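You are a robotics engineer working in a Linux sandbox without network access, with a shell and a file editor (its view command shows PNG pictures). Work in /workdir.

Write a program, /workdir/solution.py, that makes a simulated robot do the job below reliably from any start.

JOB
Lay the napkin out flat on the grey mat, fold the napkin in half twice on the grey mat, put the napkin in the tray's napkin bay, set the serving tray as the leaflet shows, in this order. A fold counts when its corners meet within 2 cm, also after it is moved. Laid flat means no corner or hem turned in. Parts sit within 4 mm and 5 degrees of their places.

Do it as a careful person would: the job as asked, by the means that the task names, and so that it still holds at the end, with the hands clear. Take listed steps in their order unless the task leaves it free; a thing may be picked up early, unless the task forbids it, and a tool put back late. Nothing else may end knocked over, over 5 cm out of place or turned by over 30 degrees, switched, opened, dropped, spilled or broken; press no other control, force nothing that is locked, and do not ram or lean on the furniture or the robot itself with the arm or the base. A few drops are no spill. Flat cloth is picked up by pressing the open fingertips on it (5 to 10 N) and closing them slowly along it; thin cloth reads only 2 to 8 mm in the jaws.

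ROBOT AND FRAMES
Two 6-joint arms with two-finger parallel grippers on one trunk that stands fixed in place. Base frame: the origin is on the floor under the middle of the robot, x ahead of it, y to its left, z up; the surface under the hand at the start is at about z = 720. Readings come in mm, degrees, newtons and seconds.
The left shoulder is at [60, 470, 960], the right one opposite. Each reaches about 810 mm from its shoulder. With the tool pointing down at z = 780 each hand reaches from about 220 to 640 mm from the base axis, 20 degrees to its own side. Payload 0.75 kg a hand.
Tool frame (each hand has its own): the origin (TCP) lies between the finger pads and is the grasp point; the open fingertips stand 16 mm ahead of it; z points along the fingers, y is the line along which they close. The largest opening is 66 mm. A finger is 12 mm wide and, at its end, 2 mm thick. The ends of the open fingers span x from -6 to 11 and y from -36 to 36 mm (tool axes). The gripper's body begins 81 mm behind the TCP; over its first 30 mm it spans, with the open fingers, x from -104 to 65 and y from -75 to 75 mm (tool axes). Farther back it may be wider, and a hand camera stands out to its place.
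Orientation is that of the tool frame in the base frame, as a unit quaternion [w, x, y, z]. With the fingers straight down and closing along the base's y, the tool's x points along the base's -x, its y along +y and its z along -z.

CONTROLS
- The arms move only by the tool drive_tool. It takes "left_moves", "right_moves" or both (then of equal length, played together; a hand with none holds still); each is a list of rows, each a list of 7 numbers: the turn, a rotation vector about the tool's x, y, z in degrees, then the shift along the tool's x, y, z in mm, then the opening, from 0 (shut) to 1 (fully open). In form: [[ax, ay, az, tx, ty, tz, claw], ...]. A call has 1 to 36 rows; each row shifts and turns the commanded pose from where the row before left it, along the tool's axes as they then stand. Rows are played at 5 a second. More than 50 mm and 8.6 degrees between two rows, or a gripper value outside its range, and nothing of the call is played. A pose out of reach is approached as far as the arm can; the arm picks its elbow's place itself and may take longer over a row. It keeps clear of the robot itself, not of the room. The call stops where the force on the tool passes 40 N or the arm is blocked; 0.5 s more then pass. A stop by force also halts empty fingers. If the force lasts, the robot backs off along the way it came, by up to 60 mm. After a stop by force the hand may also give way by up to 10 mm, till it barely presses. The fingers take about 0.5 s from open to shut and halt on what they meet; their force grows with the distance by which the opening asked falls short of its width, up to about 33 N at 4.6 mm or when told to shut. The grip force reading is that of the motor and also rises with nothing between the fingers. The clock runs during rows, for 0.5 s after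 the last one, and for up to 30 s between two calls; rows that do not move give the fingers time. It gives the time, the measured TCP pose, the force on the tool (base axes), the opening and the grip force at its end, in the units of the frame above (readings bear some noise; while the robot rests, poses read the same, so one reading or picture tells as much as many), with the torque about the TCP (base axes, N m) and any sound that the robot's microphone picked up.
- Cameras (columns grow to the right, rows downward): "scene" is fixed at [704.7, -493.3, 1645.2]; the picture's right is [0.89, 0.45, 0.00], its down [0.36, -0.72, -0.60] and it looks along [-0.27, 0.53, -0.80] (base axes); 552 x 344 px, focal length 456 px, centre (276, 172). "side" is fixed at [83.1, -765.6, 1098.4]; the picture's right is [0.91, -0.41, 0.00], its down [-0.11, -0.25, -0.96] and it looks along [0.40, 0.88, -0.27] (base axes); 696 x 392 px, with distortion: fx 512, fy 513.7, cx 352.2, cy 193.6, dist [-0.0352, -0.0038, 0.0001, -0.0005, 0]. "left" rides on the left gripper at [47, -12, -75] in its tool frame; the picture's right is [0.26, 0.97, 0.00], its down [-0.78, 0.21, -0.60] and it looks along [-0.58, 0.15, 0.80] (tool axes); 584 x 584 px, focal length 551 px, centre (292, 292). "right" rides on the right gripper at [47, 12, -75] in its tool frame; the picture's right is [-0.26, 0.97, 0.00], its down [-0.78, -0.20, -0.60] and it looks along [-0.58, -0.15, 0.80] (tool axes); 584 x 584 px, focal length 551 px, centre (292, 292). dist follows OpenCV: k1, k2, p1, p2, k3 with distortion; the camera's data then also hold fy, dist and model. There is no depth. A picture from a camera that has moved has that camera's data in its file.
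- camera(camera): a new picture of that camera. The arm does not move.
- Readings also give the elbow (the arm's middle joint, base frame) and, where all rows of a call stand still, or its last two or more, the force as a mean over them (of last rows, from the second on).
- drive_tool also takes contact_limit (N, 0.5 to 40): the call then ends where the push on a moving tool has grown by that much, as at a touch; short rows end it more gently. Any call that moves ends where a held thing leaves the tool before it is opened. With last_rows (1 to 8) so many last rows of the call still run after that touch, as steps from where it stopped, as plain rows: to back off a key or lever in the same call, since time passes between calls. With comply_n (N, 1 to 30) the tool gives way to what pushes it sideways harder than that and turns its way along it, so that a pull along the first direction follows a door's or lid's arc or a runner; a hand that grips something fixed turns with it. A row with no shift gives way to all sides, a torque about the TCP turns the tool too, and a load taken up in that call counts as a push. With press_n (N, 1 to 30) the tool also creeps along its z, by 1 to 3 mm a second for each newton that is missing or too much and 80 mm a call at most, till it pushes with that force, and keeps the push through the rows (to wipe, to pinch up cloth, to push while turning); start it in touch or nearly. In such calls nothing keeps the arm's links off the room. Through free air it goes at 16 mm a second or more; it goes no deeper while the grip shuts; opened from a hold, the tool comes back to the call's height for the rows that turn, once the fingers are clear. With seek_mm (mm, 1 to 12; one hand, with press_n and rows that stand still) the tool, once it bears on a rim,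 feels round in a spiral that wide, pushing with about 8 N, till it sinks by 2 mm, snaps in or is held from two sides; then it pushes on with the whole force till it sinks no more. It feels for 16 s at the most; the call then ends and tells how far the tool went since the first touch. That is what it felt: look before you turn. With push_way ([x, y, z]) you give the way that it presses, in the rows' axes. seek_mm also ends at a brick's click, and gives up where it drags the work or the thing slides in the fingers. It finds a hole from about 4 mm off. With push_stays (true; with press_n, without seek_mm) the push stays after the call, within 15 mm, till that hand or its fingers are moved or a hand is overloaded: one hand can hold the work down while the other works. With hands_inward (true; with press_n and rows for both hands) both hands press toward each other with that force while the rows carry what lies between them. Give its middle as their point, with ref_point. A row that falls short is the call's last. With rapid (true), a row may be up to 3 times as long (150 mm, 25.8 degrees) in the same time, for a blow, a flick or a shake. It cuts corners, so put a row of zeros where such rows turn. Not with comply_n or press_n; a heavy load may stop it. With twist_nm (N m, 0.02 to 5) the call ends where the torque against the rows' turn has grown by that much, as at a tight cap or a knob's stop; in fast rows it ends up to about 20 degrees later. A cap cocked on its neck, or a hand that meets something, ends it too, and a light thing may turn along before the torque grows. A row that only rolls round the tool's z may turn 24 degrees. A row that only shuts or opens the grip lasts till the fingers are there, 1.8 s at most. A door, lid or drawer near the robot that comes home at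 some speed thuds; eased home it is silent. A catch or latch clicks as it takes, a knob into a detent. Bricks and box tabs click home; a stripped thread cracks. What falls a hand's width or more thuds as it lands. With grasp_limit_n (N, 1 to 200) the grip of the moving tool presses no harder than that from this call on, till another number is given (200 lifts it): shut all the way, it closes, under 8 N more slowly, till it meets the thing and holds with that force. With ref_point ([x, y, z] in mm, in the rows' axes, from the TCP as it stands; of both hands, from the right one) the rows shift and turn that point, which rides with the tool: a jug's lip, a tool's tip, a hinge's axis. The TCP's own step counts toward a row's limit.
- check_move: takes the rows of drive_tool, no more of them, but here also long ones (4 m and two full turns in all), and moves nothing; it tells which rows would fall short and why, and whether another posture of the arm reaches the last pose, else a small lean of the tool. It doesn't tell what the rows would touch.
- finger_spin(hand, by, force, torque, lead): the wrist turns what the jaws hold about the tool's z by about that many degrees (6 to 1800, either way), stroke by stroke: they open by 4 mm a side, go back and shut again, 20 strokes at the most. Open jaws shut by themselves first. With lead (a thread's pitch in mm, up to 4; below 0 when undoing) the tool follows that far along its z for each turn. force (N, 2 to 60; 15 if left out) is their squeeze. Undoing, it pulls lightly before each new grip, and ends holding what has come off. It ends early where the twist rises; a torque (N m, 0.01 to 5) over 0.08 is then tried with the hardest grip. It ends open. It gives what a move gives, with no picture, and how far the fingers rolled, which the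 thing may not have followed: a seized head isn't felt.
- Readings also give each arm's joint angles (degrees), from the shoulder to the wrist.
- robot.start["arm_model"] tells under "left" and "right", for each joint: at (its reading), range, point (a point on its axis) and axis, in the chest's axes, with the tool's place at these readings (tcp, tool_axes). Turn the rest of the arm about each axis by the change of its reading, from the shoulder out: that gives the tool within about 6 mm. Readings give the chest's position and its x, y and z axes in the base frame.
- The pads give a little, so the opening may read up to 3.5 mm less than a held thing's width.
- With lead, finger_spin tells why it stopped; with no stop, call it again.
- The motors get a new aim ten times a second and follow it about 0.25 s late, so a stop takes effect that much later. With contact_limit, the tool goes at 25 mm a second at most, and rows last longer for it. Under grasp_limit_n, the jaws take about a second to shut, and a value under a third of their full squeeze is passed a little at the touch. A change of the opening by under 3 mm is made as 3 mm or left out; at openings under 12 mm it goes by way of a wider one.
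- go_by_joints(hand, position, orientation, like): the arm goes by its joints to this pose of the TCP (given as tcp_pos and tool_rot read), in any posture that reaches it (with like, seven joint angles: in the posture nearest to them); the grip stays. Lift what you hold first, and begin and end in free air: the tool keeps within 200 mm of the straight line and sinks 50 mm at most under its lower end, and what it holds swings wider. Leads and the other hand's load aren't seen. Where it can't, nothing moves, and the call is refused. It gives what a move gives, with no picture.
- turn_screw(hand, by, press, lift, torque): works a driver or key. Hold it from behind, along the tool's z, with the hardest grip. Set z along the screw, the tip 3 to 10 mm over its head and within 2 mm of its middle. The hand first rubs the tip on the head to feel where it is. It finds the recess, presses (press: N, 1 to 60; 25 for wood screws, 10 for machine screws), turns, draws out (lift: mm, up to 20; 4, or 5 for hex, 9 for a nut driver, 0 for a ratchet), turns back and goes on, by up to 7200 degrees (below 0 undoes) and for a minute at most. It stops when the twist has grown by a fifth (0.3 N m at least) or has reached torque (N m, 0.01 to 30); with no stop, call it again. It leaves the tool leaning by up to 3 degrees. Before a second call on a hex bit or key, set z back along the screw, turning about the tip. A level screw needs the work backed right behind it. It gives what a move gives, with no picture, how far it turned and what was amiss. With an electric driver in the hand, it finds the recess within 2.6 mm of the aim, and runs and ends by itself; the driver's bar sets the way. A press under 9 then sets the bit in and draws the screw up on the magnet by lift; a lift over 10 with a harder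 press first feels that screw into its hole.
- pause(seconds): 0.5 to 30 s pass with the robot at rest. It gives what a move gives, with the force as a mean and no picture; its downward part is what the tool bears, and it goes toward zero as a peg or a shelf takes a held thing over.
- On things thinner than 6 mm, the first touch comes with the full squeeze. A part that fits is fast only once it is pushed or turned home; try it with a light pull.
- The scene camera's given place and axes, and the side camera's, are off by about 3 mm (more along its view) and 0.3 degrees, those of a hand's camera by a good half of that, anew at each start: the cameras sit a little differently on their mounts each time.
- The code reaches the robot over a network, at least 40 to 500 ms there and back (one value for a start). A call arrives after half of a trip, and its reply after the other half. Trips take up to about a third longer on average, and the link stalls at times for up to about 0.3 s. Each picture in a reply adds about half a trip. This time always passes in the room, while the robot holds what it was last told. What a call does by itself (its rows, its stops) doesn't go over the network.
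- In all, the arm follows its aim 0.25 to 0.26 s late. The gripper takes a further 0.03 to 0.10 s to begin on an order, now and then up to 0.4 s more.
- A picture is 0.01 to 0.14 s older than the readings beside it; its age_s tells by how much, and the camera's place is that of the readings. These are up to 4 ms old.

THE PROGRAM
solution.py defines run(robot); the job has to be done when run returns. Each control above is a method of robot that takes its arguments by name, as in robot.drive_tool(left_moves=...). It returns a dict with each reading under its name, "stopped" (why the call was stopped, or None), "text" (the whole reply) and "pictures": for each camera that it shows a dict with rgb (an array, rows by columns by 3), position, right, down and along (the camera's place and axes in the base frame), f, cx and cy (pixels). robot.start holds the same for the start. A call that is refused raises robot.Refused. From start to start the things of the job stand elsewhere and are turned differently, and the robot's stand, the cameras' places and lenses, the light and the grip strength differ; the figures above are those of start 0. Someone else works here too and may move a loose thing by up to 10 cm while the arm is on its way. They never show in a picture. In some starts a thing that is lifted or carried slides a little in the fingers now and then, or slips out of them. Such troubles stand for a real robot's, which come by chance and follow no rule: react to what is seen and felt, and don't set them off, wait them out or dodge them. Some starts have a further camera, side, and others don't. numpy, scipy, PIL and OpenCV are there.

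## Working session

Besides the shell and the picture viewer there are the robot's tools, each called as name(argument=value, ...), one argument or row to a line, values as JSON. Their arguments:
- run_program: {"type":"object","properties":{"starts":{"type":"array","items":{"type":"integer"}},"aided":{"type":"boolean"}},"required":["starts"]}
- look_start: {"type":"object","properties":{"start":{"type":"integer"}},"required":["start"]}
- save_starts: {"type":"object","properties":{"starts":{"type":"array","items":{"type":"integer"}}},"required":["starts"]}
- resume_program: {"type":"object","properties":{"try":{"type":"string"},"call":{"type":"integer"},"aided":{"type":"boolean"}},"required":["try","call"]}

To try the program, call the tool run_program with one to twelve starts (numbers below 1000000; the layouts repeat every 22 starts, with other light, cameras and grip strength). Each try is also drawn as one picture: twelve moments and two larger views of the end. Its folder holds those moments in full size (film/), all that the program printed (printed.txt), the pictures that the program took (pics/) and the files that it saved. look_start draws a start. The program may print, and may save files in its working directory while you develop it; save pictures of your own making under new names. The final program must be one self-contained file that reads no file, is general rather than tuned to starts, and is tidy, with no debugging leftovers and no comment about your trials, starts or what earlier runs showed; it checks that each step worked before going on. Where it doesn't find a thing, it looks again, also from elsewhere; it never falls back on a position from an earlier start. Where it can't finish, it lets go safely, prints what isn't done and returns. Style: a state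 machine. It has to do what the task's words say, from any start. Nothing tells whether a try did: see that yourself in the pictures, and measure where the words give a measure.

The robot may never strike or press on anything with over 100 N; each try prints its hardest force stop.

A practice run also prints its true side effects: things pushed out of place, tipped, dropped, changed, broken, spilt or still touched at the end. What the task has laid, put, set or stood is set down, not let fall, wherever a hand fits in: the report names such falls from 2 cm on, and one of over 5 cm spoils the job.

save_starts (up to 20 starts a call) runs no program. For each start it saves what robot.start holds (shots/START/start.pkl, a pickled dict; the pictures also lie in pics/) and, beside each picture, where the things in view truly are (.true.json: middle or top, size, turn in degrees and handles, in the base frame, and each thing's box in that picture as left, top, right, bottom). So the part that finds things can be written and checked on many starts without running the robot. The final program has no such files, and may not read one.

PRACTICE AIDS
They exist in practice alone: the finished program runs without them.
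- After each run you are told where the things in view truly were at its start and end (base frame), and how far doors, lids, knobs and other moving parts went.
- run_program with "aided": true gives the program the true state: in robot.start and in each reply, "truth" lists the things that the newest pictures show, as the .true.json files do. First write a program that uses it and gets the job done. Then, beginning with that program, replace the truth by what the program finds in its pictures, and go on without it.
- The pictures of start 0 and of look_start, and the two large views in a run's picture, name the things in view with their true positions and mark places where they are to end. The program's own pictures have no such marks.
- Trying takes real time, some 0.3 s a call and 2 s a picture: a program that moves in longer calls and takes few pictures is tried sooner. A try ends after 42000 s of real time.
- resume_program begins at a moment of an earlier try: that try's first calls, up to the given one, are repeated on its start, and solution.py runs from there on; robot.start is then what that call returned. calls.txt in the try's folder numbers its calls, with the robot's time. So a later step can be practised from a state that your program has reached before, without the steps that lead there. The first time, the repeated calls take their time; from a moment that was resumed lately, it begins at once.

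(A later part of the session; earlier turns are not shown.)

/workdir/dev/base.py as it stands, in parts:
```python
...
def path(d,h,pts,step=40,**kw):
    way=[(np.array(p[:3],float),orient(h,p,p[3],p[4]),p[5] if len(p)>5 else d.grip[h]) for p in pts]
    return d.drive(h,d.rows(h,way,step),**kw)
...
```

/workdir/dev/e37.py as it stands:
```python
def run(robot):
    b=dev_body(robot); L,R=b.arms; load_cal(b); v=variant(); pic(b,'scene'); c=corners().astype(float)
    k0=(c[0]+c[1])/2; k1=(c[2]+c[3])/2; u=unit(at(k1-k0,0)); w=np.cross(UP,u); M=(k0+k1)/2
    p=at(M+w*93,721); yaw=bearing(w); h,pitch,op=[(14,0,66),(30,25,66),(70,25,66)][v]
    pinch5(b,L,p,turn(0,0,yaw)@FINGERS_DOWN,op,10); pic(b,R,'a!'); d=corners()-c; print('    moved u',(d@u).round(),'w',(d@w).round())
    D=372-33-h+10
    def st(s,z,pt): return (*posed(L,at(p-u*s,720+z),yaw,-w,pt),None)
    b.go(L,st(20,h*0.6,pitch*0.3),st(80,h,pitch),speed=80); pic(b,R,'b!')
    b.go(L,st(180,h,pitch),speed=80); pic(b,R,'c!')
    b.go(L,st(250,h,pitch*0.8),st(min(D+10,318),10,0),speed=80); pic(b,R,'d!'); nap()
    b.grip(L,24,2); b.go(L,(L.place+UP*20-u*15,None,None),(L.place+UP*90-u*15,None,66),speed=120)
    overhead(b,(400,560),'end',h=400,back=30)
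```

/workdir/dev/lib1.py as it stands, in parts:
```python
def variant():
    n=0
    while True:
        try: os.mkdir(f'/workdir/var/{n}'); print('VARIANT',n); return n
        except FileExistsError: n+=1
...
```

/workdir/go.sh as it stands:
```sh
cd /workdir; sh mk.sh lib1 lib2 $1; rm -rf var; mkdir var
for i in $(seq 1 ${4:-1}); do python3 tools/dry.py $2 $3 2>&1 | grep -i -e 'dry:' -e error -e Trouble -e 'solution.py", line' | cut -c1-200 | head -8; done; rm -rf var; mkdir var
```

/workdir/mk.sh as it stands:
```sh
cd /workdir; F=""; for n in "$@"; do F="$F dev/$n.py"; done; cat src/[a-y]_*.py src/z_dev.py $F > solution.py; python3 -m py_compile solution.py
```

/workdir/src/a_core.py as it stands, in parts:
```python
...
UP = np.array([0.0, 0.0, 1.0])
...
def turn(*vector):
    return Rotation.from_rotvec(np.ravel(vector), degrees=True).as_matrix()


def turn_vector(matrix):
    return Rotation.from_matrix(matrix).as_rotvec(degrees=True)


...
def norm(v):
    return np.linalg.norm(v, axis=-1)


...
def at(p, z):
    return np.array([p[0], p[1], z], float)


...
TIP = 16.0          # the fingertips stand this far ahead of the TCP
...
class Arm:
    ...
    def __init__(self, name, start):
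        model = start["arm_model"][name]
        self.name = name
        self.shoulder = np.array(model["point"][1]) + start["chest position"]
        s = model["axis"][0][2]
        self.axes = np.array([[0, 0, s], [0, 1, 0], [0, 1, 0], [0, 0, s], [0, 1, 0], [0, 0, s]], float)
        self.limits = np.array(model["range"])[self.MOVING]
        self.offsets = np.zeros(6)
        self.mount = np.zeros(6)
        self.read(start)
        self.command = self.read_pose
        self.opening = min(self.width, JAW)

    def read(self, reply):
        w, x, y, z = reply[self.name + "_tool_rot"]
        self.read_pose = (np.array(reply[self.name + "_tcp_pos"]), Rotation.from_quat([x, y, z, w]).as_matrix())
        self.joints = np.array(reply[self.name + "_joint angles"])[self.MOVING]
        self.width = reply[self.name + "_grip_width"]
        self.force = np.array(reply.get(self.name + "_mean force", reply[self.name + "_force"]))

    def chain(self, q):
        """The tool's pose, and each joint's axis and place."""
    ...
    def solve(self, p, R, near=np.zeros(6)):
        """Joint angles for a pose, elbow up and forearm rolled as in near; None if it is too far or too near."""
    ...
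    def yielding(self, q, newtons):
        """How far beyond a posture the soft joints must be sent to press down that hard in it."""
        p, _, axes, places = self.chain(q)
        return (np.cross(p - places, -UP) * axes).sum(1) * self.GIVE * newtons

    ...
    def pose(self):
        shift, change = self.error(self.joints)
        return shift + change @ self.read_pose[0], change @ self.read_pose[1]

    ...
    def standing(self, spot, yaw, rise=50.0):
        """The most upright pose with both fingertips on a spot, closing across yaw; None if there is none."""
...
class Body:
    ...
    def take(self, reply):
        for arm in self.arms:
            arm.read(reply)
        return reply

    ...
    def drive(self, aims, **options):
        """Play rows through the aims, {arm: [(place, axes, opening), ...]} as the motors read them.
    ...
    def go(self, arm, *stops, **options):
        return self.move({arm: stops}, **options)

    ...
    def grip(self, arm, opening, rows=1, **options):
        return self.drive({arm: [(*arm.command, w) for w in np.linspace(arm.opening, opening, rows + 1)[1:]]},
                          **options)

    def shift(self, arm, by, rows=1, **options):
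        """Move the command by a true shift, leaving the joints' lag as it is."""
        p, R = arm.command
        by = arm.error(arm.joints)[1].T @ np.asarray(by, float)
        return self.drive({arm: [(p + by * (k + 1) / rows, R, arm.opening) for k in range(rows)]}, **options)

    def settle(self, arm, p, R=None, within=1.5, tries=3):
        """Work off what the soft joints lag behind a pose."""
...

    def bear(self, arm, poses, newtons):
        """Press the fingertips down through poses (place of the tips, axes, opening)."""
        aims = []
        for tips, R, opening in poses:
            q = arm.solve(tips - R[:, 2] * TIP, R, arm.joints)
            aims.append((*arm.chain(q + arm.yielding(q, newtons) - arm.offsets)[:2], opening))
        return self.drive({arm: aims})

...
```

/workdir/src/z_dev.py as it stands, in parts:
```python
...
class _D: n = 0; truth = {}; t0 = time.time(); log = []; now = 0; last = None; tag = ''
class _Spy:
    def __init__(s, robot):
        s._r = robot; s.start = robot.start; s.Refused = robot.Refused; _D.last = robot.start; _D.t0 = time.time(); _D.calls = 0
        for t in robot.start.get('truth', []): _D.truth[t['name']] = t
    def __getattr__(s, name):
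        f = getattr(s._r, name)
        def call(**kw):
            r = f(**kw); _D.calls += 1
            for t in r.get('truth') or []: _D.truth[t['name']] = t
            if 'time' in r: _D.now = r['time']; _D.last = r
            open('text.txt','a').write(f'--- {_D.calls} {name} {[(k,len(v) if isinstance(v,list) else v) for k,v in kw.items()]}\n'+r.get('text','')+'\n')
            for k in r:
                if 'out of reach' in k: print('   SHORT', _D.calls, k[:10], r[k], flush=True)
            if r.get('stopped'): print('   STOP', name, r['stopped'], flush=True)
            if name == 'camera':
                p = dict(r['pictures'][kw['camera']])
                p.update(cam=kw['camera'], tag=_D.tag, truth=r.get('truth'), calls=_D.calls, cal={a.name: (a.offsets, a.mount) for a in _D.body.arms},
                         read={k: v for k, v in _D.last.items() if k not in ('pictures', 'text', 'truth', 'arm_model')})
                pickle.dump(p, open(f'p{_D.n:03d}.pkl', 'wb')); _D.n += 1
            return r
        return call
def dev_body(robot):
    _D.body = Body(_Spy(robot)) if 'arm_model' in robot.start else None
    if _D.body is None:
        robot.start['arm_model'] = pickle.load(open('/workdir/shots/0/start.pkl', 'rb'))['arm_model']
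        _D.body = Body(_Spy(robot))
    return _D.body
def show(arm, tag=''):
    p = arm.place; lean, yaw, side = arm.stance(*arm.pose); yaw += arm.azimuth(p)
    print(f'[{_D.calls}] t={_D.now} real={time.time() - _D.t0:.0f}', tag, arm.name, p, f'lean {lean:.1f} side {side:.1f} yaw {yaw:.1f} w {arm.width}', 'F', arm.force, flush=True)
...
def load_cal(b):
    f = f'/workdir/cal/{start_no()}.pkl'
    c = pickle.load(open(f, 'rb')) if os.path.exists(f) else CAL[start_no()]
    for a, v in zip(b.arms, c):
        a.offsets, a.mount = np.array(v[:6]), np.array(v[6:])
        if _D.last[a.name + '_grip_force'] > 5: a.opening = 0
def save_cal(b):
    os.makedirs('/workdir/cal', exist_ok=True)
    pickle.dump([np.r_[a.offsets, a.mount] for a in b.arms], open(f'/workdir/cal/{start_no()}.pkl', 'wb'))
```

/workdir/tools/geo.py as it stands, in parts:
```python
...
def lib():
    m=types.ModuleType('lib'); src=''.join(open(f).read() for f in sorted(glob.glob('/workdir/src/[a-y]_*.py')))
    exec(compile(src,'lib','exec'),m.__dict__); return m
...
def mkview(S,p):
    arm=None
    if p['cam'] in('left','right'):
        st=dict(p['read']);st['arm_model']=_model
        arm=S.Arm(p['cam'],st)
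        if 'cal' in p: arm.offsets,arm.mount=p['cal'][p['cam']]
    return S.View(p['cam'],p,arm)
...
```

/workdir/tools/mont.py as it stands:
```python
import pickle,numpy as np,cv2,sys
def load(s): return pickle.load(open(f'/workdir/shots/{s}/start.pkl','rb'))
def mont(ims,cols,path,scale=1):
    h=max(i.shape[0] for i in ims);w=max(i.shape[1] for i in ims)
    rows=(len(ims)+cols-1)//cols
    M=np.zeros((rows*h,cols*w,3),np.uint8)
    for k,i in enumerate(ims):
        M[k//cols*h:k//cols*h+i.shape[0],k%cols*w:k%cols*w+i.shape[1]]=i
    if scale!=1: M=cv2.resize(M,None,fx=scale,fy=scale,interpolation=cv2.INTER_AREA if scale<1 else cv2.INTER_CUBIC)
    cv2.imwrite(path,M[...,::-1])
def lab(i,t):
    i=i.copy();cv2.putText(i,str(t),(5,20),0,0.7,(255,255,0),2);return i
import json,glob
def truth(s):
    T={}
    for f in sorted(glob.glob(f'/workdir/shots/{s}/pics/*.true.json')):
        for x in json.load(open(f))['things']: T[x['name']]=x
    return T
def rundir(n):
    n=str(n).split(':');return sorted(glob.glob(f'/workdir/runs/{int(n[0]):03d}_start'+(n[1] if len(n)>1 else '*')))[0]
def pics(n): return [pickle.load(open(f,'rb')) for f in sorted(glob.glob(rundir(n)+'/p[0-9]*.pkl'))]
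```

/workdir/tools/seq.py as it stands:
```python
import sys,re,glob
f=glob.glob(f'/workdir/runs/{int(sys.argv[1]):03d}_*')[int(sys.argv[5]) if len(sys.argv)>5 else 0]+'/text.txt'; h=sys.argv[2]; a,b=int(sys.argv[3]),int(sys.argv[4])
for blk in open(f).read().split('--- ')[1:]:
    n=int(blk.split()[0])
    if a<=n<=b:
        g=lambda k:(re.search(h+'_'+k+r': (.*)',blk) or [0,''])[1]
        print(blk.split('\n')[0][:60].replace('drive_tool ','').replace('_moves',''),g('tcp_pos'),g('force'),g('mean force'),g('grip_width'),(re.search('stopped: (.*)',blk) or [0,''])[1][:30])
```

resume_program(
  try="080_start10",
  call=134,
  aided=true,
)

```text
start 10: the program ran to its end; ended at 268 s after 21 calls; force stops 0; side effects: none; picture: runs/081_start10/film.png
truly, at the start (base frame, mm): napkin middle [393.0, 200.0, 747.0], its own corners [[318.0, 310.0, 727.0], [327.0, 138.0, 727.0], [386.0, 191.0, 797.0], [496.0, 282.0, 727.0]], 21% lying open; grey mat top [518.0, 570.0, 720.0], turned -90.0 degrees; tray's napkin bay top [384.0, 209.0, 726.0], turned -98.0 degrees; serving tray middle [423.0, 203.0, 730.0], turned -98.0 degrees; oil cruet middle [350.0, -143.0, 767.0], turned 151.0 degrees; yellow stopper middle [411.0, -47.0, 733.0], turned -2.0 degrees; salt pot middle [269.0, -73.0, 743.0], turned 100.0 degrees; blue lid middle [573.0, -166.0, 732.0], turned -26.0 degrees; oregano pot middle [427.0, -177.0, 743.0], turned 14.0 degrees; green lid middle [478.0, -9.0, 732.0], turned 55.0 degrees; pepper pot middle [255.0, -151.0, 743.0], turned -120.0 degrees; black lid middle [566.0, -64.0, 732.0], turned -8.0 degrees; brown carton back wall middle [368.0, -665.0, 731.0], turned to 178.0 degrees (shut 90.0, open 0.0); brown carton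 back top flap middle [454.0, -665.0, 731.0], turned to 0.0 degrees (shut 90.0, open 0.0); brown carton right wall middle [368.0, -700.0, 724.0], turned to 2.0 degrees (shut 90.0, open 0.0); brown carton back bottom flap middle [281.0, -665.0, 731.0], turned to 0.0 degrees (shut 90.0, open 0.0)
truly, at the end (base frame, mm): napkin middle [575.0, 562.0, 723.0], its own corners [[386.0, 485.0, 724.0], [388.0, 482.0, 721.0], [762.0, 492.0, 721.0], [757.0, 471.0, 721.0]], 48% lying open; grey mat top [518.0, 570.0, 720.0], turned -90.0 degrees; tray's napkin bay top [384.0, 209.0, 726.0], turned -98.0 degrees; serving tray middle [423.0, 203.0, 730.0], turned -98.0 degrees; oil cruet middle [350.0, -143.0, 767.0], turned 151.0 degrees; yellow stopper middle [411.0, -47.0, 733.0], turned -2.0 degrees; salt pot middle [269.0, -73.0, 743.0], turned 100.0 degrees; blue lid middle [573.0, -166.0, 732.0], turned -26.0 degrees; oregano pot middle [427.0, -177.0, 743.0], turned 14.0 degrees; green lid middle [478.0, -9.0, 732.0], turned 55.0 degrees; pepper pot middle [255.0, -151.0, 743.0], turned -120.0 degrees; black lid middle [566.0, -64.0, 732.0], turned -8.0 degrees
truly, parts that move: brown carton back wall turns from 90 (shut) to 0 (open) degrees: 178 at the start, 178 to 178 on the way, 178 at the end; brown carton back top flap turns from 90 (shut) to 0 (open) degrees: 0 at the start, 0 to 0 on the way, 0 at the end; brown carton right wall turns from 90 (shut) to 0 (open) degrees: 2 at the start, 2 to 2 on the way, 2 at the end; brown carton back bottom flap turns from 90 (shut) to 0 (open) degrees: 0 at the start, 0 to 0 on the way, 0 at the end
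VARIANT 0
pinch5 touch [-1.4  0.3  8.8] end [-4.7 -1.2  7. ] tilt 0.14 w 0.0 F [ 3.1  0.6 -1.8]
    moved u [0. 0. 0. 0.] w [0. 0. 0. 0.]
[17] t=260.4 real=23  NAP [[386, 485, 724], [388, 482, 721], [762, 492, 721], [757, 471, 721]] open 0.48 top 745.0 {}
[21] t=267.9 real=28 end NAP [[386, 485, 724], [388, 482, 721], [762, 492, 721], [757, 471, 721]] open 0.48 top 745.0 {}
```

resume_program(
  try="080_start10",
  call=134,
  aided=true,
)

```text
start 10: the program ran to its end; ended at 268 s after 21 calls; force stops 0; side effects: none; picture: runs/082_start10/film.png
truly, at the start (base frame, mm): napkin middle [393.0, 200.0, 747.0], its own corners [[318.0, 310.0, 727.0], [327.0, 138.0, 727.0], [386.0, 191.0, 797.0], [496.0, 282.0, 727.0]], 21% lying open; grey mat top [518.0, 570.0, 720.0], turned -90.0 degrees; tray's napkin bay top [384.0, 209.0, 726.0], turned -98.0 degrees; serving tray middle [423.0, 203.0, 730.0], turned -98.0 degrees; oil cruet middle [350.0, -143.0, 767.0], turned 151.0 degrees; yellow stopper middle [411.0, -47.0, 733.0], turned -2.0 degrees; salt pot middle [269.0, -73.0, 743.0], turned 100.0 degrees; blue lid middle [573.0, -166.0, 732.0], turned -26.0 degrees; oregano pot middle [427.0, -177.0, 743.0], turned 14.0 degrees; green lid middle [478.0, -9.0, 732.0], turned 55.0 degrees; pepper pot middle [255.0, -151.0, 743.0], turned -120.0 degrees; black lid middle [566.0, -64.0, 732.0], turned -8.0 degrees; brown carton back wall middle [368.0, -665.0, 731.0], turned to 178.0 degrees (shut 90.0, open 0.0); brown carton back top flap middle [454.0, -665.0, 731.0], turned to 0.0 degrees (shut 90.0, open 0.0); brown carton right wall middle [368.0, -700.0, 724.0], turned to 2.0 degrees (shut 90.0, open 0.0); brown carton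 back bottom flap middle [281.0, -665.0, 731.0], turned to 0.0 degrees (shut 90.0, open 0.0)
truly, at the end (base frame, mm): napkin middle [575.0, 562.0, 723.0], its own corners [[386.0, 485.0, 724.0], [388.0, 482.0, 721.0], [762.0, 492.0, 721.0], [757.0, 471.0, 721.0]], 48% lying open; grey mat top [518.0, 570.0, 720.0], turned -90.0 degrees; tray's napkin bay top [384.0, 209.0, 726.0], turned -98.0 degrees; serving tray middle [423.0, 203.0, 730.0], turned -98.0 degrees; oil cruet middle [350.0, -143.0, 767.0], turned 151.0 degrees; yellow stopper middle [411.0, -47.0, 733.0], turned -2.0 degrees; salt pot middle [269.0, -73.0, 743.0], turned 100.0 degrees; blue lid middle [573.0, -166.0, 732.0], turned -26.0 degrees; oregano pot middle [427.0, -177.0, 743.0], turned 14.0 degrees; green lid middle [478.0, -9.0, 732.0], turned 55.0 degrees; pepper pot middle [255.0, -151.0, 743.0], turned -120.0 degrees; black lid middle [566.0, -64.0, 732.0], turned -8.0 degrees
truly, parts that move: brown carton back wall turns from 90 (shut) to 0 (open) degrees: 178 at the start, 178 to 178 on the way, 178 at the end; brown carton back top flap turns from 90 (shut) to 0 (open) degrees: 0 at the start, 0 to 0 on the way, 0 at the end; brown carton right wall turns from 90 (shut) to 0 (open) degrees: 2 at the start, 2 to 2 on the way, 2 at the end; brown carton back bottom flap turns from 90 (shut) to 0 (open) degrees: 0 at the start, 0 to 0 on the way, 0 at the end
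VARIANT 1
pinch5 touch [-1.4  0.6  9.6] end [-4.7 -1.3  7.3] tilt 0.06 w 0.0 F [ 4.3  0.9 -2. ]
    moved u [0. 0. 0. 0.] w [0. 0. 0. 0.]
[17] t=261.1 real=23  NAP [[386, 485, 724], [388, 482, 721], [762, 492, 721], [757, 471, 721]] open 0.48 top 745.0 {}
[21] t=268.1 real=28 end NAP [[386, 485, 724], [388, 482, 721], [762, 492, 721], [757, 471, 721]] open 0.48 top 745.0 {}
```

```bash
cd /workdir; python3 tools/tag.py "[81,82]" "['a!','b!','c!','d!','end']" 320 "(200,600,350,750)" 5
```

```text
(no output)
```

View /workdir/view/m.png

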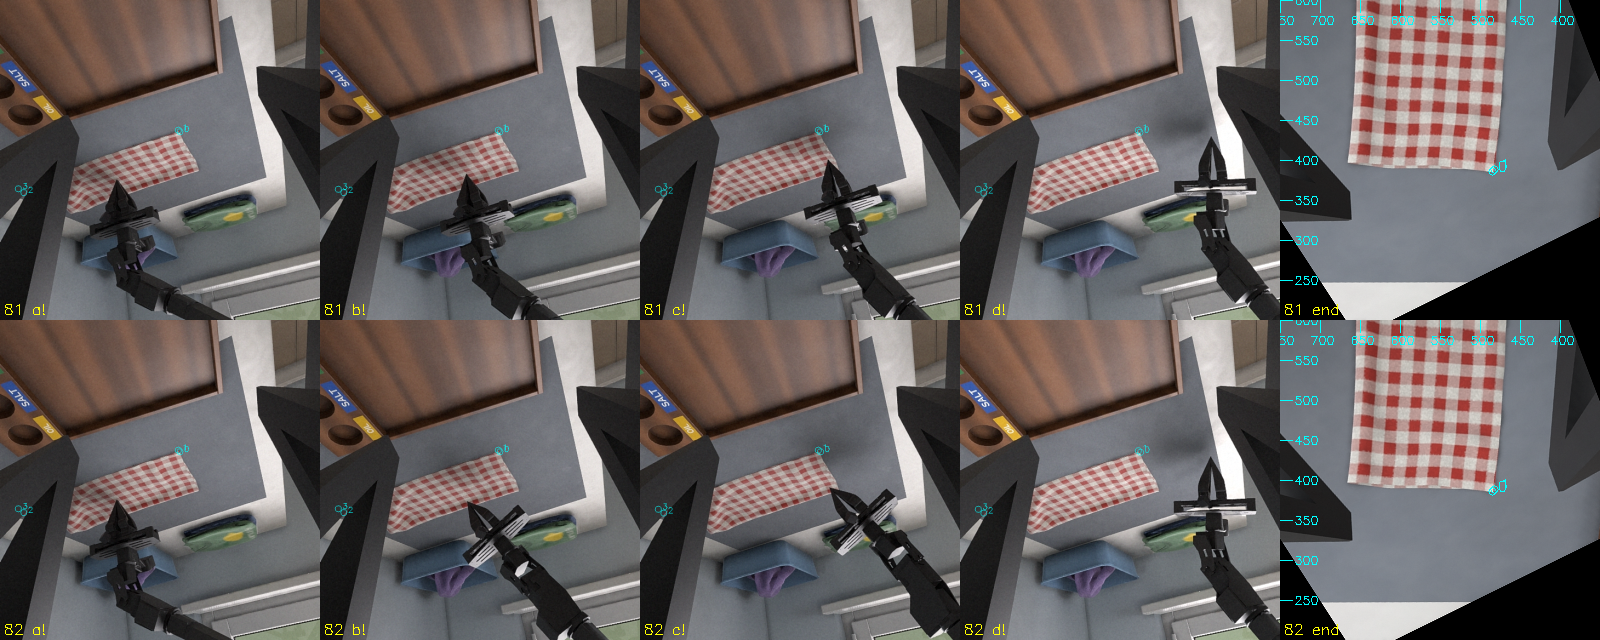

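```bash
cd /workdir; python3 tools/seq.py 81 left 1 13; grep -E '^left_joint angles' runs/081*/text.txt | head -12; python3 - <<'E'
import sys;sys.path.insert(0,'/workdir/tools')
from geo import *
S=lib();p=pics('81')[0];v=mkview(S,pics('81')[-1]);L=v.arm
spot=np.array([574,575,721.]);R=S.turn(0,0,90)@S.FINGERS_DOWN
q=L.solve(spot-R[:,2]*16,R);print(q,L.offsets,L.yielding(q,8),L.chain(q+L.yielding(q,8)-L.offsets)[0],L.chain(q-L.offsets)[0])
E
```

```text
1 camera [('camera', 'scene')]     
2 [('left', 5)] [582.2, 575.9, 772.5] [1.2, 0.5, 2.8]  65.5 
3 [('left', 1)] [573.6, 574.6, 748.3] [-9.6, -1.7, 2.9]  65.5 
4 [('left', 1)] [573.5, 574.8, 745.2] [-8.4, -1.2, 3.3]  65.5 
5 [('left', 3)] [576.1, 574.4, 742.9] [5.7, 0.5, -0.4]  65.5 
6 [('left', 2)] [571.3, 573.5, 754.6] [11.2, 2.9, -5.0]  65.5 
7 [('left', 1)] [572.5, 573.8, 755.7] [-7.7, -1.5, 2.8]  65.5 
8 [('left', 1)] [573.3, 576.1, 747.2] [-9.0, -2.9, 3.9]  65.5 
9 [('left', 3)] [573.7, 576.1, 745.2] [3.7, 1.1, 1.1]  65.5 
10 [('left', 16)] [569.3, 573.9, 743.4] [1.8, 0.7, -1.9] [3.14, 0.6, -1.8] 0.0 
11 camera [('camera', 'right')]     
12 [('left', 7)] [496.4, 573.7, 754.7] [9.3, 1.2, -4.2]  0.0 
13 camera [('camera', 'right')]     
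left_joint angles: [-11.5, 47.7, 0.0, 71.3, 0.2, 58.6, 79.8]
left_joint angles: [-11.4, 50.4, 0.0, 71.2, -0.3, 58.5, 79.8]
left_joint angles: [-11.4, 50.8, 0.0, 71.1, -0.4, 58.4, 79.8]
left_joint angles: [-11.4, 50.8, 0.0, 71.6, -0.1, 56.8, 79.8]
left_joint angles: [-11.4, 49.1, 0.0, 72.5, -0.1, 58.3, 79.8]
left_joint angles: [-11.4, 49.0, 0.0, 72.4, -0.1, 58.2, 79.6]
left_joint angles: [-11.6, 50.1, 0.0, 72.1, -0.1, 57.2, 79.4]
left_joint angles: [-11.6, 50.1, 0.0, 72.5, -0.1, 56.4, 79.4]
left_joint angles: [-11.6, 50.1, 0.0, 73.0, 0.3, 56.9, 79.4]
left_joint angles: [-13.3, 37.4, 0.0, 96.5, -0.1, 45.3, 78.0]
left_joint angles: [-17.4, 25.6, 0.0, 120.7, 0.9, 32.3, 73.0]
left_joint angles: [-28.5, 23.7, 0.0, 131.6, 1.4, 44.3, 61.3]
[-11.55  51.57  71.21  -0.    57.21  78.45] [-0.21  0.22 -0.36  0.44  0.45 -1.82] [ 0.    0.73  0.42 -0.    0.   -0.  ] [568.77 573.3  728.9 ] [574.28 574.4  737.44]
```

```bash
cd /workdir; cat > dev/e38.py <<'E'
def run(robot):
    b=dev_body(robot); L,R=b.arms; load_cal(b)
    def cyc(tag):
        out=[]
        for d in ([0,0,30],[0,0,-30],[0,30,0],[0,-30,0],[-30,0,0],[30,0,0]):
            b.shift(L,d,rows=3); out.append(np.r_[L.read_pose[0]-L.command[0],turn_vector(L.read_pose[1]@L.command[1].T)])
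        print(tag,np.array(out).round(1).tolist(),'mean',np.mean(out,0))
    cyc('resumed')
    p,A=L.read_pose; x,y,z,w=Rotation.from_matrix(A).as_quat()
    r=b.take(b.robot.go_by_joints(hand='left',position=[float(v) for v in p],orientation=[float(w),float(x),float(y),float(z)])); L.command=(p,A); print(r['text'][:300],L.read_pose[0]-p); show(L)
    cyc('synced')
    p=p+[-100,0,100]
    r=b.take(b.robot.go_by_joints(hand='left',position=[float(v) for v in p],orientation=[float(w),float(x),float(y),float(z)])); L.command=(p,A); print(L.read_pose[0]-p); show(L)
    cyc('synced2')
    b.grip(L,66,1,press_n=1); print(L.read_pose[0]); cyc('press')
    b.grip(L,66,1,comply_n=30); L.command=L.read_pose; cyc('comply')
E
sh mk.sh lib1 lib2 e38
```

```text
(no output)
```

resume_program(
  try="080_start10",
  call=134,
)

```text
start 10: the program ran to its end; ended at 280 s after 34 calls; force stops 0; side effects: none; picture: runs/083_start10/film.png
truly, at the start (base frame, mm): napkin middle [393.0, 200.0, 747.0], its own corners [[318.0, 310.0, 727.0], [327.0, 138.0, 727.0], [386.0, 191.0, 797.0], [496.0, 282.0, 727.0]], 21% lying open; grey mat top [518.0, 570.0, 720.0], turned -90.0 degrees; tray's napkin bay top [384.0, 209.0, 726.0], turned -98.0 degrees; serving tray middle [423.0, 203.0, 730.0], turned -98.0 degrees; oil cruet middle [350.0, -143.0, 767.0], turned 151.0 degrees; yellow stopper middle [411.0, -47.0, 733.0], turned -2.0 degrees; salt pot middle [269.0, -73.0, 743.0], turned 100.0 degrees; blue lid middle [573.0, -166.0, 732.0], turned -26.0 degrees; oregano pot middle [427.0, -177.0, 743.0], turned 14.0 degrees; green lid middle [478.0, -9.0, 732.0], turned 55.0 degrees; pepper pot middle [255.0, -151.0, 743.0], turned -120.0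 degrees; black lid middle [566.0, -64.0, 732.0], turned -8.0 degrees; brown carton back wall middle [368.0, -665.0, 731.0], turned to 178.0 degrees (shut 90.0, open 0.0); brown carton back top flap middle [454.0, -665.0, 731.0], turned to 0.0 degrees (shut 90.0, open 0.0); brown carton right wall middle [368.0, -700.0, 724.0], turned to 2.0 degrees (shut 90.0, open 0.0); brown carton back bottom flap middle [281.0, -665.0, 731.0], turned to 0.0 degrees (shut 90.0, open 0.0)
truly, at the end (base frame, mm): napkin middle [575.0, 562.0, 723.0], its own corners [[386.0, 485.0, 724.0], [388.0, 482.0, 721.0], [762.0, 492.0, 721.0], [757.0, 471.0, 721.0]], 48% lying open; grey mat top [518.0, 570.0, 720.0], turned -90.0 degrees; tray's napkin bay top [384.0, 209.0, 726.0], turned -98.0 degrees; serving tray middle [423.0, 203.0, 730.0], turned -98.0 degrees; oil cruet middle [350.0, -143.0, 767.0], turned 151.0 degrees; yellow stopper middle [411.0, -47.0, 733.0], turned -2.0 degrees; salt pot middle [269.0, -73.0, 743.0], turned 100.0 degrees; blue lid middle [573.0, -166.0, 732.0], turned -26.0 degrees; oregano pot middle [427.0, -177.0, 743.0], turned 14.0 degrees; green lid middle [478.0, -9.0, 732.0], turned 55.0 degrees; pepper pot middle [255.0, -151.0, 743.0], turned -120.0 degrees; black lid middle [566.0, -64.0, 732.0], turned -8.0 degrees
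truly, parts that move: brown carton back wall turns from 90 (shut) to 0 (open) degrees: 178 at the start, 178 to 178 on the way, 178 at the end; brown carton back top flap turns from 90 (shut) to 0 (open) degrees: 0 at the start, 0 to 0 on the way, 0 at the end; brown carton right wall turns from 90 (shut) to 0 (open) degrees: 2 at the start, 2 to 2 on the way, 2 at the end; brown carton back bottom flap turns from 90 (shut) to 0 (open) degrees: 0 at the start, 0 to 0 on the way, 0 at the end
resumed [[-1.3, -0.0, -1.7, -0.0, 0.2, -0.1], [6.6, 1.1, 20.6, 0.4, -2.0, 0.0], [4.1, 0.4, 15.8, 0.4, -1.6, 0.3], [3.0, 0.6, 6.3, 0.1, -0.9, 0.0], [1.4, -1.3, 2.9, 0.1, -0.4, 0.2], [2.7, 1.6, 16.8, 0.3, -1.7, 0.0]] mean [ 2.7  0.4 10.1  0.2 -1.1  0.1]
time: 247.7
left_tcp_pos: [614.3, 564.3, 782.6]
left_tool_rot: [0.009, 0.716, -0.698, -0.005]
left_force: [0.6, 0.0, 2.4]
left_ft_torque: [-0.03, -0.01, 0.0]
left_grip_width: 65.5
left_grip_force: 0.1
left_joint angles: [-9.7, 56.2, 0.0, 52.4, 0.2, 72.7, 81.7]
left_elbow: [337.9, 517.9, 1078.1]
righ [-1.6 -0.6 -4.4]
[7] t=247.7 real=5  left [613.8 564.8 782.2] lean -1.5 side -0.6 yaw 90.0 w 65.5 F [0.6 0.  2.4]
synced [[-9.9, -1.5, -27.0, -0.5, 2.9, -0.0], [-3.4, -0.7, -5.1, -0.2, 0.8, -0.0], [-4.9, -1.3, -8.5, -0.3, 1.1, 0.2], [-5.8, -1.4, -17.8, -0.3, 1.9, -0.1], [-8.5, -2.9, -20.7, -0.4, 2.3, 0.1], [-7.2, 1.0, -7.8, -0.3, 1.1, -0.0]] mean [ -6.6  -1.2 -14.5  -0.3   1.7   0. ]
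[ -2.7  -1.5 -14.9]
[14] t=256.5 real=12  left [513.3 563.7 872.1] lean -3.1 side -0.5 yaw 90.2 w 65.5 F [10.7  2.5 -2.4]
synced2 [[-5.3, -2.0, -19.5, -0.5, 2.4, 0.1], [-1.0, -0.9, -2.1, -0.2, 0.6, 0.2], [-4.3, -2.2, -5.4, -0.3, 0.9, 0.2], [-2.2, 0.2, -9.9, -0.3, 1.5, -0.0], [-1.9, -1.7, -13.0, -0.4, 1.9, 0.2], [-5.2, -0.8, -6.8, -0.2, 1.0, -0.1]] mean [-3.3 -1.2 -9.4 -0.3  1.4  0.1]
[511.3 564.2 879.9]
press [[-1.7, -0.4, -13.5, -0.3, 1.5, 0.1], [3.2, 0.4, 4.2, -0.1, -0.4, 0.1], [1.0, -1.8, -0.2, -0.2, -0.0, 0.3], [1.8, -0.7, -5.9, -0.3, 0.7, 0.0], [2.7, -0.5, -7.4, -0.3, 1.0, 0.2], [-0.6, 0.3, 0.0, 0.0, -0.0, 0.1]] mean [ 1.1 -0.5 -3.8 -0.2  0.5  0.1]
comply [[-1.3, -0.4, -13.9, -0.3, 1.5, -0.0], [3.1, -0.1, 4.1, -0.1, -0.4, 0.0], [1.2, -2.3, -1.2, -0.2, -0.0, 0.2], [1.4, -0.9, -7.2, -0.3, 0.7, -0.2], [2.8, -1.4, -7.8, -0.3, 1.1, 0.2], [0.0, -1.0, 0.2, 0.0, 0.0, 0.0]] mean [ 1.2 -1.  -4.3 -0.2  0.5  0. ]
```

```bash
cd /workdir; python3 - <<'E'
s=open('src/a_core.py').read()
a=s.index('    def bear(self')
s=s[:a]+'''    def meet(self, arm):
        """Make the commanded pose the measured one, by a step that the joints' friction stops."""
        for way in (UP, -UP, UP):
            if self.shift(arm, 25 * way, contact_limit=0.5):
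                break

    def bear(self, arm, poses, newtons):
        """Press the fingertips down through poses (place of the tips, axes, opening)."""
        aims = []
        for tips, R, opening in poses:
            q = arm.solve(tips - R[:, 2] * TIP, R, arm.joints)
            aims.append((*arm.chain(q + arm.yielding(q, newtons) + arm.lag - arm.offsets)[:2], opening))
        return self.drive({arm: aims})

    def touch(self, arm, spot, R, opening, within=2.0):
        """Set the fingertips down on a spot; returns the spot at the height at which they met it."""
        over, miss = spot - R[:, 2] * TIP, np.zeros(3)
        self.go(arm, (over + 50 * UP, R, opening), (over + 20 * UP, R, opening), speed=160)
        for tries_left in (2, 1, 0):
            for height in (14, 7):
                self.settle(arm, over + height * UP - miss, R, within=1.0, tries=1)
            if arm.tips[2] > spot[2] + 11:
                self.settle(arm, over + 7 * UP - miss, R, within=1.0, tries=1)
            arm.lag = arm.solve(*arm.command, arm.joints) - arm.solve(*arm.read_pose, arm.joints)
            self.bear(arm, [(spot - miss + UP * z, R, opening) for z in (3, 0, 0)], 3)
            off = at(arm.tips - spot, 0)
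            if not tries_left or abs(off @ R[:, 1]) < within and norm(off) < 2.5 * within:
                return at(spot - miss, arm.tips[2])
            miss = miss + 0.6 * off
            self.go(arm, (over + 30 * UP, R, opening))

    def pinch(self, arm, spot, R, opening, newtons=7.0, within=2.0):
        """Gather flat cloth between the fingertips."""
        spot = self.touch(arm, spot, R, opening, within)
        widths = [opening, *np.linspace(opening, 0, 2 + int(opening / 5))]
        for _ in range(3):
            if not self.bear(arm, [(spot, R, width) for width in widths], newtons):
                break
            widths = np.linspace(arm.width, 0, 2 + int(arm.width / 5))
        return spot
'''
s=s.replace("        self.mount = np.zeros(6)\n","        self.mount = np.zeros(6)\n        self.lag = np.zeros(6)\n")
open('src/a_core.py','w').write(s)
E
cat > dev/e38.py <<'E'
def run(robot):
    b=dev_body(robot); L,R=b.arms; load_cal(b)
    def cyc(tag):
        out=[]
        for d in ([0,0,30],[0,0,-30]):
            b.shift(L,d,rows=3); out.append(np.r_[L.read_pose[0]-L.command[0],L.joints-L.solve(*L.command,L.joints)])
        print(tag,np.array(out).round(1).tolist())
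    for k in range(2):
        b.meet(L); cyc('met')
    for p,yaw in (((330,420),0),((450,760),90),((600,740),45),((300,700),-90),((620,400),90)):
        p=at(p,721); A=L.standing(p,yaw)[1]; b.go(L,(p-A[:,2]*TIP+UP*70,A,66)); cyc('free'); n=_D.calls
        s=b.touch(L,p,A,66); print('   touch',_D.calls-n,L.tips-p,L.force,L.lag,'tilt',np.degrees(np.arcsin(L.pose[1][2,1])).round(2))
        b.bear(L,[(s,A,w) for w in [66,*np.linspace(66,0,12)]],7); print('   pinch',L.tips-p,L.force,'tilt',np.degrees(np.arcsin(L.pose[1][2,1])).round(2))
        b.go(L,(L.place+UP*70,None,66))
E
sh mk.sh lib1 lib2 e38
```

```text
(no output)
```

resume_program(
  try="080_start10",
  call=134,
)

```text
start 10: the program ran to its end; ended at 324 s after 51 calls; force stops 0; side effects: none; picture: runs/084_start10/film.png
truly, at the start (base frame, mm): napkin middle [393.0, 200.0, 747.0], its own corners [[318.0, 310.0, 727.0], [327.0, 138.0, 727.0], [386.0, 191.0, 797.0], [496.0, 282.0, 727.0]], 21% lying open; grey mat top [518.0, 570.0, 720.0], turned -90.0 degrees; tray's napkin bay top [384.0, 209.0, 726.0], turned -98.0 degrees; serving tray middle [423.0, 203.0, 730.0], turned -98.0 degrees; oil cruet middle [350.0, -143.0, 767.0], turned 151.0 degrees; yellow stopper middle [411.0, -47.0, 733.0], turned -2.0 degrees; salt pot middle [269.0, -73.0, 743.0], turned 100.0 degrees; blue lid middle [573.0, -166.0, 732.0], turned -26.0 degrees; oregano pot middle [427.0, -177.0, 743.0], turned 14.0 degrees; green lid middle [478.0, -9.0, 732.0], turned 55.0 degrees; pepper pot middle [255.0, -151.0, 743.0], turned -120.0 degrees; black lid middle [566.0, -64.0, 732.0], turned -8.0 degrees; brown carton back wall middle [368.0, -665.0, 731.0], turned to 178.0 degrees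 (shut 90.0, open 0.0); brown carton back top flap middle [454.0, -665.0, 731.0], turned to 0.0 degrees (shut 90.0, open 0.0); brown carton right wall middle [368.0, -700.0, 724.0], turned to 2.0 degrees (shut 90.0, open 0.0); brown carton back bottom flap middle [281.0, -665.0, 731.0], turned to 0.0 degrees (shut 90.0, open 0.0)
truly, at the end (base frame, mm): napkin middle [575.0, 562.0, 723.0], its own corners [[386.0, 485.0, 724.0], [388.0, 482.0, 721.0], [762.0, 492.0, 721.0], [757.0, 471.0, 721.0]], 48% lying open; grey mat top [518.0, 570.0, 720.0], turned -90.0 degrees; tray's napkin bay top [384.0, 209.0, 726.0], turned -98.0 degrees; serving tray middle [423.0, 203.0, 730.0], turned -98.0 degrees; oil cruet middle [350.0, -143.0, 767.0], turned 151.0 degrees; yellow stopper middle [411.0, -47.0, 733.0], turned -2.0 degrees; salt pot middle [269.0, -73.0, 743.0], turned 100.0 degrees; blue lid middle [573.0, -166.0, 732.0], turned -26.0 degrees; oregano pot middle [427.0, -177.0, 743.0], turned 14.0 degrees; green lid middle [478.0, -9.0, 732.0], turned 55.0 degrees; pepper pot middle [255.0, -151.0, 743.0], turned -120.0 degrees; black lid middle [566.0, -64.0, 732.0], turned -8.0 degrees; tray leaflet middle [766.0, 28.0, 853.0], turned -89.0 degrees
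truly, parts that move: brown carton back wall turns from 90 (shut) to 0 (open) degrees: 178 at the start, 178 to 178 on the way, 178 at the end; brown carton back top flap turns from 90 (shut) to 0 (open) degrees: 0 at the start, 0 to 0 on the way, 0 at the end; brown carton right wall turns from 90 (shut) to 0 (open) degrees: 2 at the start, 2 to 2 on the way, 2 at the end; brown carton back bottom flap turns from 90 (shut) to 0 (open) degrees: 0 at the start, 0 to 0 on the way, 0 at the end
   STOP drive_tool stopped in row 1 (left hand): the force on the tool changed by as much as was asked; the commanded pose now lies on the row's line, as far along as the tool got
met [[-5.0, -0.7, -18.3, -0.0, 1.7, 0.4, -0.0, -0.5, -0.1], [2.0, 0.4, 3.5, -0.0, -0.1, -0.4, -0.0, -0.0, -0.0]]
   STOP drive_tool stopped in row 1 (left hand): the force on the tool changed by as much as was asked; the commanded pose now lies on the row's line, as far along as the tool got
met [[-5.7, -0.4, -11.9, -0.1, 0.9, 0.8, 0.0, -0.3, -0.1], [0.3, 0.5, 10.1, -0.0, -1.1, 0.4, 0.0, 0.3, -0.1]]
free [[-5.7, 3.2, 0.2, -0.0, -0.5, 0.7, -0.7, 0.4, 0.5], [1.9, 1.3, 7.3, -0.0, -1.3, -0.3, -0.7, 0.9, 0.5]]
   touch 4 [-4.6  1.5 -0.7] [-5.2  0.2  8.3] [-0.   1.5 -0.5  0.8 -0.1 -0.6] tilt 0.35
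   pinch [-4.4 -9.1 -1. ] [-4.5 -4.8 11.7] tilt 0.0
free [[-5.3, -4.4, -9.5, -0.2, 0.8, 0.8, 0.5, 0.1, -0.5], [1.5, 0.5, 9.9, -0.1, -0.9, -0.3, 0.5, 0.8, -0.5]]
   touch 4 [-1.7 -0.9 -1. ] [-7.1 -4.9  8. ] [ 0.2  1.1 -0.5 -0.7 -0.6  0.8] tilt 0.3
   pinch [ 1.  -1.6 -1.4] [-5.4 -4.3 12.4] tilt -0.02
free [[-4.0, -2.2, -13.6, -0.1, 1.2, 0.4, 0.3, 0.1, -0.1], [0.2, -0.6, 8.7, -0.0, -0.7, -0.2, 0.4, 0.6, -0.2]]
   touch 4 [-0.7 -0.2 -0.2] [-3.  -1.9  9.4] [ 0.   1.2 -1.  -0.3 -0.3  0. ] tilt 0.1
   pinch [ 0.4 -0.3 -0.5] [-3.7 -2.  12.8] tilt -0.02
free [[-2.0, -5.1, -2.1, 0.1, 0.2, 0.3, 0.8, 0.5, -0.5], [3.2, -0.3, 8.2, 0.1, -1.1, -0.5, 0.8, 0.9, -0.5]]
   touch 4 [-1.  -1.3 -0.8] [-1.4 -2.3  5.6] [-0.2  1.5 -0.3 -1.1 -0.9  0.9] tilt -0.09
   pinch [ 0.7 -0.9 -1.2] [-3.3 -4.7 16.4] tilt -0.0
free [[-6.7, 2.4, -14.8, -0.1, 1.0, 1.1, -0.3, -0.2, -0.1], [-0.6, 1.5, 7.4, -0.0, -0.8, 0.2, -0.3, 0.5, -0.1]]
   touch 4 [ 0.3  0.6 -1.2] [-8.3  1.6  4.9] [ 0.1  1.1 -1.4  0.6 -0.2 -0. ] tilt 0.12
   pinch [ 0.4 -0.  -1.1] [-5.6  0.8 10.3] tilt 0.11
```

```bash
cd /workdir; mkdir -p cmd; python3 - <<'E'
s=open('src/a_core.py').read()
a=s.index('    def meet(self'); b=s.index('    def bear(self')
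s=s[:a]+s[b:]
s=s.replace("def pinch(self, arm, spot, R, opening, newtons=7.0","def pinch(self, arm, spot, R, opening, newtons=5.0")
open('src/a_core.py','w').write(s)
s=open('src/z_dev.py').read()
s=s.replace("            for k in r:\n                if 'out of","""            if 'left_tcp_pos' in r and hasattr(_D, 'body'):
                pickle.dump([None if r.get('stopped') else (a.command, a.opening, a.lag) for a in _D.body.arms], open(_key(r), 'wb'))
            for k in r:
                if 'out of""")
s=s.replace("class _Spy:","def _key(r): return '/workdir/cmd/' + '_'.join(str(v) for v in [*r['left_tcp_pos'], *r['right_tcp_pos'], r['left_grip_width']]) + '.pkl'\nclass _Spy:")
s=s.replace("def save_cal(b):","""    if os.path.exists(_key(b.robot.start)):
        for a, c in zip(b.arms, pickle.load(open(_key(b.robot.start), 'rb'))):
            if c: a.command, a.opening, a.lag = c
    else: print('no command log')
def sync(b, arms):
    lags = {a: [] for a in arms}; q0 = {a: a.solve(*a.command, a.joints) for a in arms}
    for k in (1, 0):
        q = {a: q0[a] + k * np.array([2, -3, -3, 3, 3, 3]) for a in arms}
        b.drive({a: [(*a.chain(q0[a] + (q[a] - q0[a]) * t if k else q0[a] + (1 - t) * np.array([2, -3, -3, 3, 3, 3]))[:2], a.opening) for t in (0.33, 0.67, 1)] for a in arms})
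        for a in arms: lags[a].append(a.solve(*a.read_pose, a.joints) - q[a])
    for a in arms:
        print('sync', a.name, np.array(lags[a]).round(2).tolist()); a.command = a.chain(q0[a] + np.mean(lags[a], 0))[:2]
def save_cal(b):""")
open('src/z_dev.py','w').write(s)
s=open('dev/e37.py').read()
s=s.replace("v=variant();","v=variant(); sync(b,b.arms);").replace(",op,10)",",op,6)")
open('dev/e37.py','w').write(s)
E
sh go.sh e37 80 -1 3; rm -f cmd/*; sed -i 's#^cd /workdir; sh mk.sh#cd /workdir; export DRY=1; sh mk.sh#' go.sh; sed -i "s#if 'left_tcp_pos' in r and hasattr(_D, 'body'):#if 'left_tcp_pos' in r and hasattr(_D, 'body') and '/runs/' in os.getcwd():#" src/z_dev.py; sh mk.sh lib1 lib2 e37
```

```text
(no output)
```

resume_program(
  try="080_start10",
  call=134,
  aided=true,
)

```text
start 10: the program ran to its end; ended at 274 s after 20 calls; force stops 0; side effects: none; picture: runs/085_start10/film.png
truly, at the start (base frame, mm): napkin middle [393.0, 200.0, 747.0], its own corners [[318.0, 310.0, 727.0], [327.0, 138.0, 727.0], [386.0, 191.0, 797.0], [496.0, 282.0, 727.0]], 21% lying open; grey mat top [518.0, 570.0, 720.0], turned -90.0 degrees; tray's napkin bay top [384.0, 209.0, 726.0], turned -98.0 degrees; serving tray middle [423.0, 203.0, 730.0], turned -98.0 degrees; oil cruet middle [350.0, -143.0, 767.0], turned 151.0 degrees; yellow stopper middle [411.0, -47.0, 733.0], turned -2.0 degrees; salt pot middle [269.0, -73.0, 743.0], turned 100.0 degrees; blue lid middle [573.0, -166.0, 732.0], turned -26.0 degrees; oregano pot middle [427.0, -177.0, 743.0], turned 14.0 degrees; green lid middle [478.0, -9.0, 732.0], turned 55.0 degrees; pepper pot middle [255.0, -151.0, 743.0], turned -120.0 degrees; black lid middle [566.0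, -64.0, 732.0], turned -8.0 degrees; brown carton back wall middle [368.0, -665.0, 731.0], turned to 178.0 degrees (shut 90.0, open 0.0); brown carton back top flap middle [454.0, -665.0, 731.0], turned to 0.0 degrees (shut 90.0, open 0.0); brown carton right wall middle [368.0, -700.0, 724.0], turned to 2.0 degrees (shut 90.0, open 0.0); brown carton back bottom flap middle [281.0, -665.0, 731.0], turned to 0.0 degrees (shut 90.0, open 0.0)
truly, at the end (base frame, mm): napkin middle [277.0, 563.0, 712.0], its own corners [[195.0, 479.0, 627.0], [209.0, 478.0, 632.0], [432.0, 488.0, 721.0], [427.0, 471.0, 721.0]], 31% lying open; grey mat top [518.0, 570.0, 720.0], turned -90.0 degrees; tray's napkin bay top [384.0, 209.0, 726.0], turned -98.0 degrees; serving tray middle [423.0, 203.0, 730.0], turned -98.0 degrees; oil cruet middle [350.0, -143.0, 767.0], turned 151.0 degrees; yellow stopper middle [411.0, -47.0, 733.0], turned -2.0 degrees; salt pot middle [269.0, -73.0, 743.0], turned 100.0 degrees; blue lid middle [573.0, -166.0, 732.0], turned -26.0 degrees; oregano pot middle [427.0, -177.0, 743.0], turned 14.0 degrees; green lid middle [478.0, -9.0, 732.0], turned 55.0 degrees; pepper pot middle [255.0, -151.0, 743.0], turned -120.0 degrees; black lid middle [566.0, -64.0, 732.0], turned -8.0 degrees
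truly, parts that move: brown carton back wall turns from 90 (shut) to 0 (open) degrees: 178 at the start, 178 to 178 on the way, 178 at the end; brown carton back top flap turns from 90 (shut) to 0 (open) degrees: 0 at the start, 0 to 0 on the way, 0 at the end; brown carton right wall turns from 90 (shut) to 0 (open) degrees: 2 at the start, 2 to 2 on the way, 2 at the end; brown carton back bottom flap turns from 90 (shut) to 0 (open) degrees: 0 at the start, 0 to 0 on the way, 0 at the end
no command log
VARIANT 0
sync left [[0.0, -0.09, 0.45, -0.31, -0.11, 0.08], [-0.1, -1.81, -0.33, 0.6, 0.02, -0.11]]
sync right [[-0.11, 1.69, 0.25, 0.13, -0.11, -0.69], [-0.03, -0.28, -0.09, 0.16, -0.27, -0.28]]
   STOP drive_tool stopped in row 15 (left hand): the held thing left the tool; the commanded pose is now the measured one
pinch5 touch [0.  0.  1.5] end [ 2.1 -0.6  1.2] tilt -0.09 w 2.2 F [ 1.9 -0.3 12.7]
    moved u [ 30.  17. -11. -11.] w [0. 5. 1. 2.]
[16] t=261.4 real=70  NAP [[191, 476, 643], [206, 475, 647], [432, 488, 721], [426, 471, 721]] open 0.32 top 773.0 {}
[20] t=273.5 real=98 end NAP [[195, 479, 627], [209, 478, 632], [432, 488, 721], [427, 471, 721]] open 0.31 top 763.0 {}
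```

resume_program(
  try="080_start10",
  call=134,
  aided=true,
)

```text
start 10: the program ran to its end; ended at 267 s after 19 calls; force stops 0; side effects: none; picture: runs/086_start10/film.png
truly, at the start (base frame, mm): napkin middle [393.0, 200.0, 747.0], its own corners [[318.0, 310.0, 727.0], [327.0, 138.0, 727.0], [386.0, 191.0, 797.0], [496.0, 282.0, 727.0]], 21% lying open; grey mat top [518.0, 570.0, 720.0], turned -90.0 degrees; tray's napkin bay top [384.0, 209.0, 726.0], turned -98.0 degrees; serving tray middle [423.0, 203.0, 730.0], turned -98.0 degrees; oil cruet middle [350.0, -143.0, 767.0], turned 151.0 degrees; yellow stopper middle [411.0, -47.0, 733.0], turned -2.0 degrees; salt pot middle [269.0, -73.0, 743.0], turned 100.0 degrees; blue lid middle [573.0, -166.0, 732.0], turned -26.0 degrees; oregano pot middle [427.0, -177.0, 743.0], turned 14.0 degrees; green lid middle [478.0, -9.0, 732.0], turned 55.0 degrees; pepper pot middle [255.0, -151.0, 743.0], turned -120.0 degrees; black lid middle [566.0, -64.0, 732.0], turned -8.0 degrees; brown carton back wall middle [368.0, -665.0, 731.0], turned to 178.0 degrees (shut 90.0, open 0.0); brown carton back top flap middle [454.0, -665.0, 731.0], turned to 0.0 degrees (shut 90.0, open 0.0); brown carton right wall middle [368.0, -700.0, 724.0], turned to 2.0 degrees (shut 90.0, open 0.0); brown carton back bottom flap middle [281.0, -665.0, 731.0], turned to 0.0 degrees (shut 90.0, open 0.0)
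truly, at the end (base frame, mm): napkin middle [315.0, 562.0, 725.0], its own corners [[252.0, 479.0, 721.0], [246.0, 480.0, 721.0], [434.0, 483.0, 721.0], [430.0, 470.0, 721.0]], 26% lying open; grey mat top [518.0, 570.0, 720.0], turned -90.0 degrees; tray's napkin bay top [384.0, 209.0, 726.0], turned -98.0 degrees; serving tray middle [423.0, 203.0, 730.0], turned -98.0 degrees; oil cruet middle [350.0, -143.0, 767.0], turned 151.0 degrees; yellow stopper middle [411.0, -47.0, 733.0], turned -2.0 degrees; salt pot middle [269.0, -73.0, 743.0], turned 100.0 degrees; blue lid middle [573.0, -166.0, 732.0], turned -26.0 degrees; oregano pot middle [427.0, -177.0, 743.0], turned 14.0 degrees; green lid middle [478.0, -9.0, 732.0], turned 55.0 degrees; pepper pot middle [255.0, -151.0, 743.0], turned -120.0 degrees; black lid middle [566.0, -64.0, 732.0], turned -8.0 degrees
truly, parts that move: brown carton back wall turns from 90 (shut) to 0 (open) degrees: 178 at the start, 178 to 178 on the way, 178 at the end; brown carton back top flap turns from 90 (shut) to 0 (open) degrees: 0 at the start, 0 to 0 on the way, 0 at the end; brown carton right wall turns from 90 (shut) to 0 (open) degrees: 2 at the start, 2 to 2 on the way, 2 at the end; brown carton back bottom flap turns from 90 (shut) to 0 (open) degrees: 0 at the start, 0 to 0 on the way, 0 at the end
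no command log
VARIANT 1
sync left [[-0.18, 0.08, 0.13, 0.11, 0.02, -0.36], [-0.14, -1.87, -0.42, 0.63, 0.01, -0.15]]
sync right [[-0.0, 1.26, 0.88, -0.1, -0.48, -0.64], [-0.13, 0.16, -0.81, 0.43, 0.32, -0.41]]
pinch5 touch [0.  0.  1.5] end [2.4 1.  1.4] tilt -0.01 w 8.7 F [-3.4 -1.1  9.4]
    moved u [28. 18. -8. -7.] w [6. 7. 1. 2.]
[15] t=259.8 real=74  NAP [[252, 480, 722], [246, 481, 721], [433, 483, 721], [429, 470, 721]] open 0.24 top 754.0 {}
[19] t=266.8 real=88 end NAP [[252, 479, 721], [246, 480, 721], [434, 483, 721], [430, 470, 721]] open 0.26 top 742.0 {}
```

```bash
cd /workdir; python3 tools/tag.py "[85,86]" "['a!','b!','c!','d!','end']" 320 "(200,600,350,750)" 5
```

```text
(no output)
```

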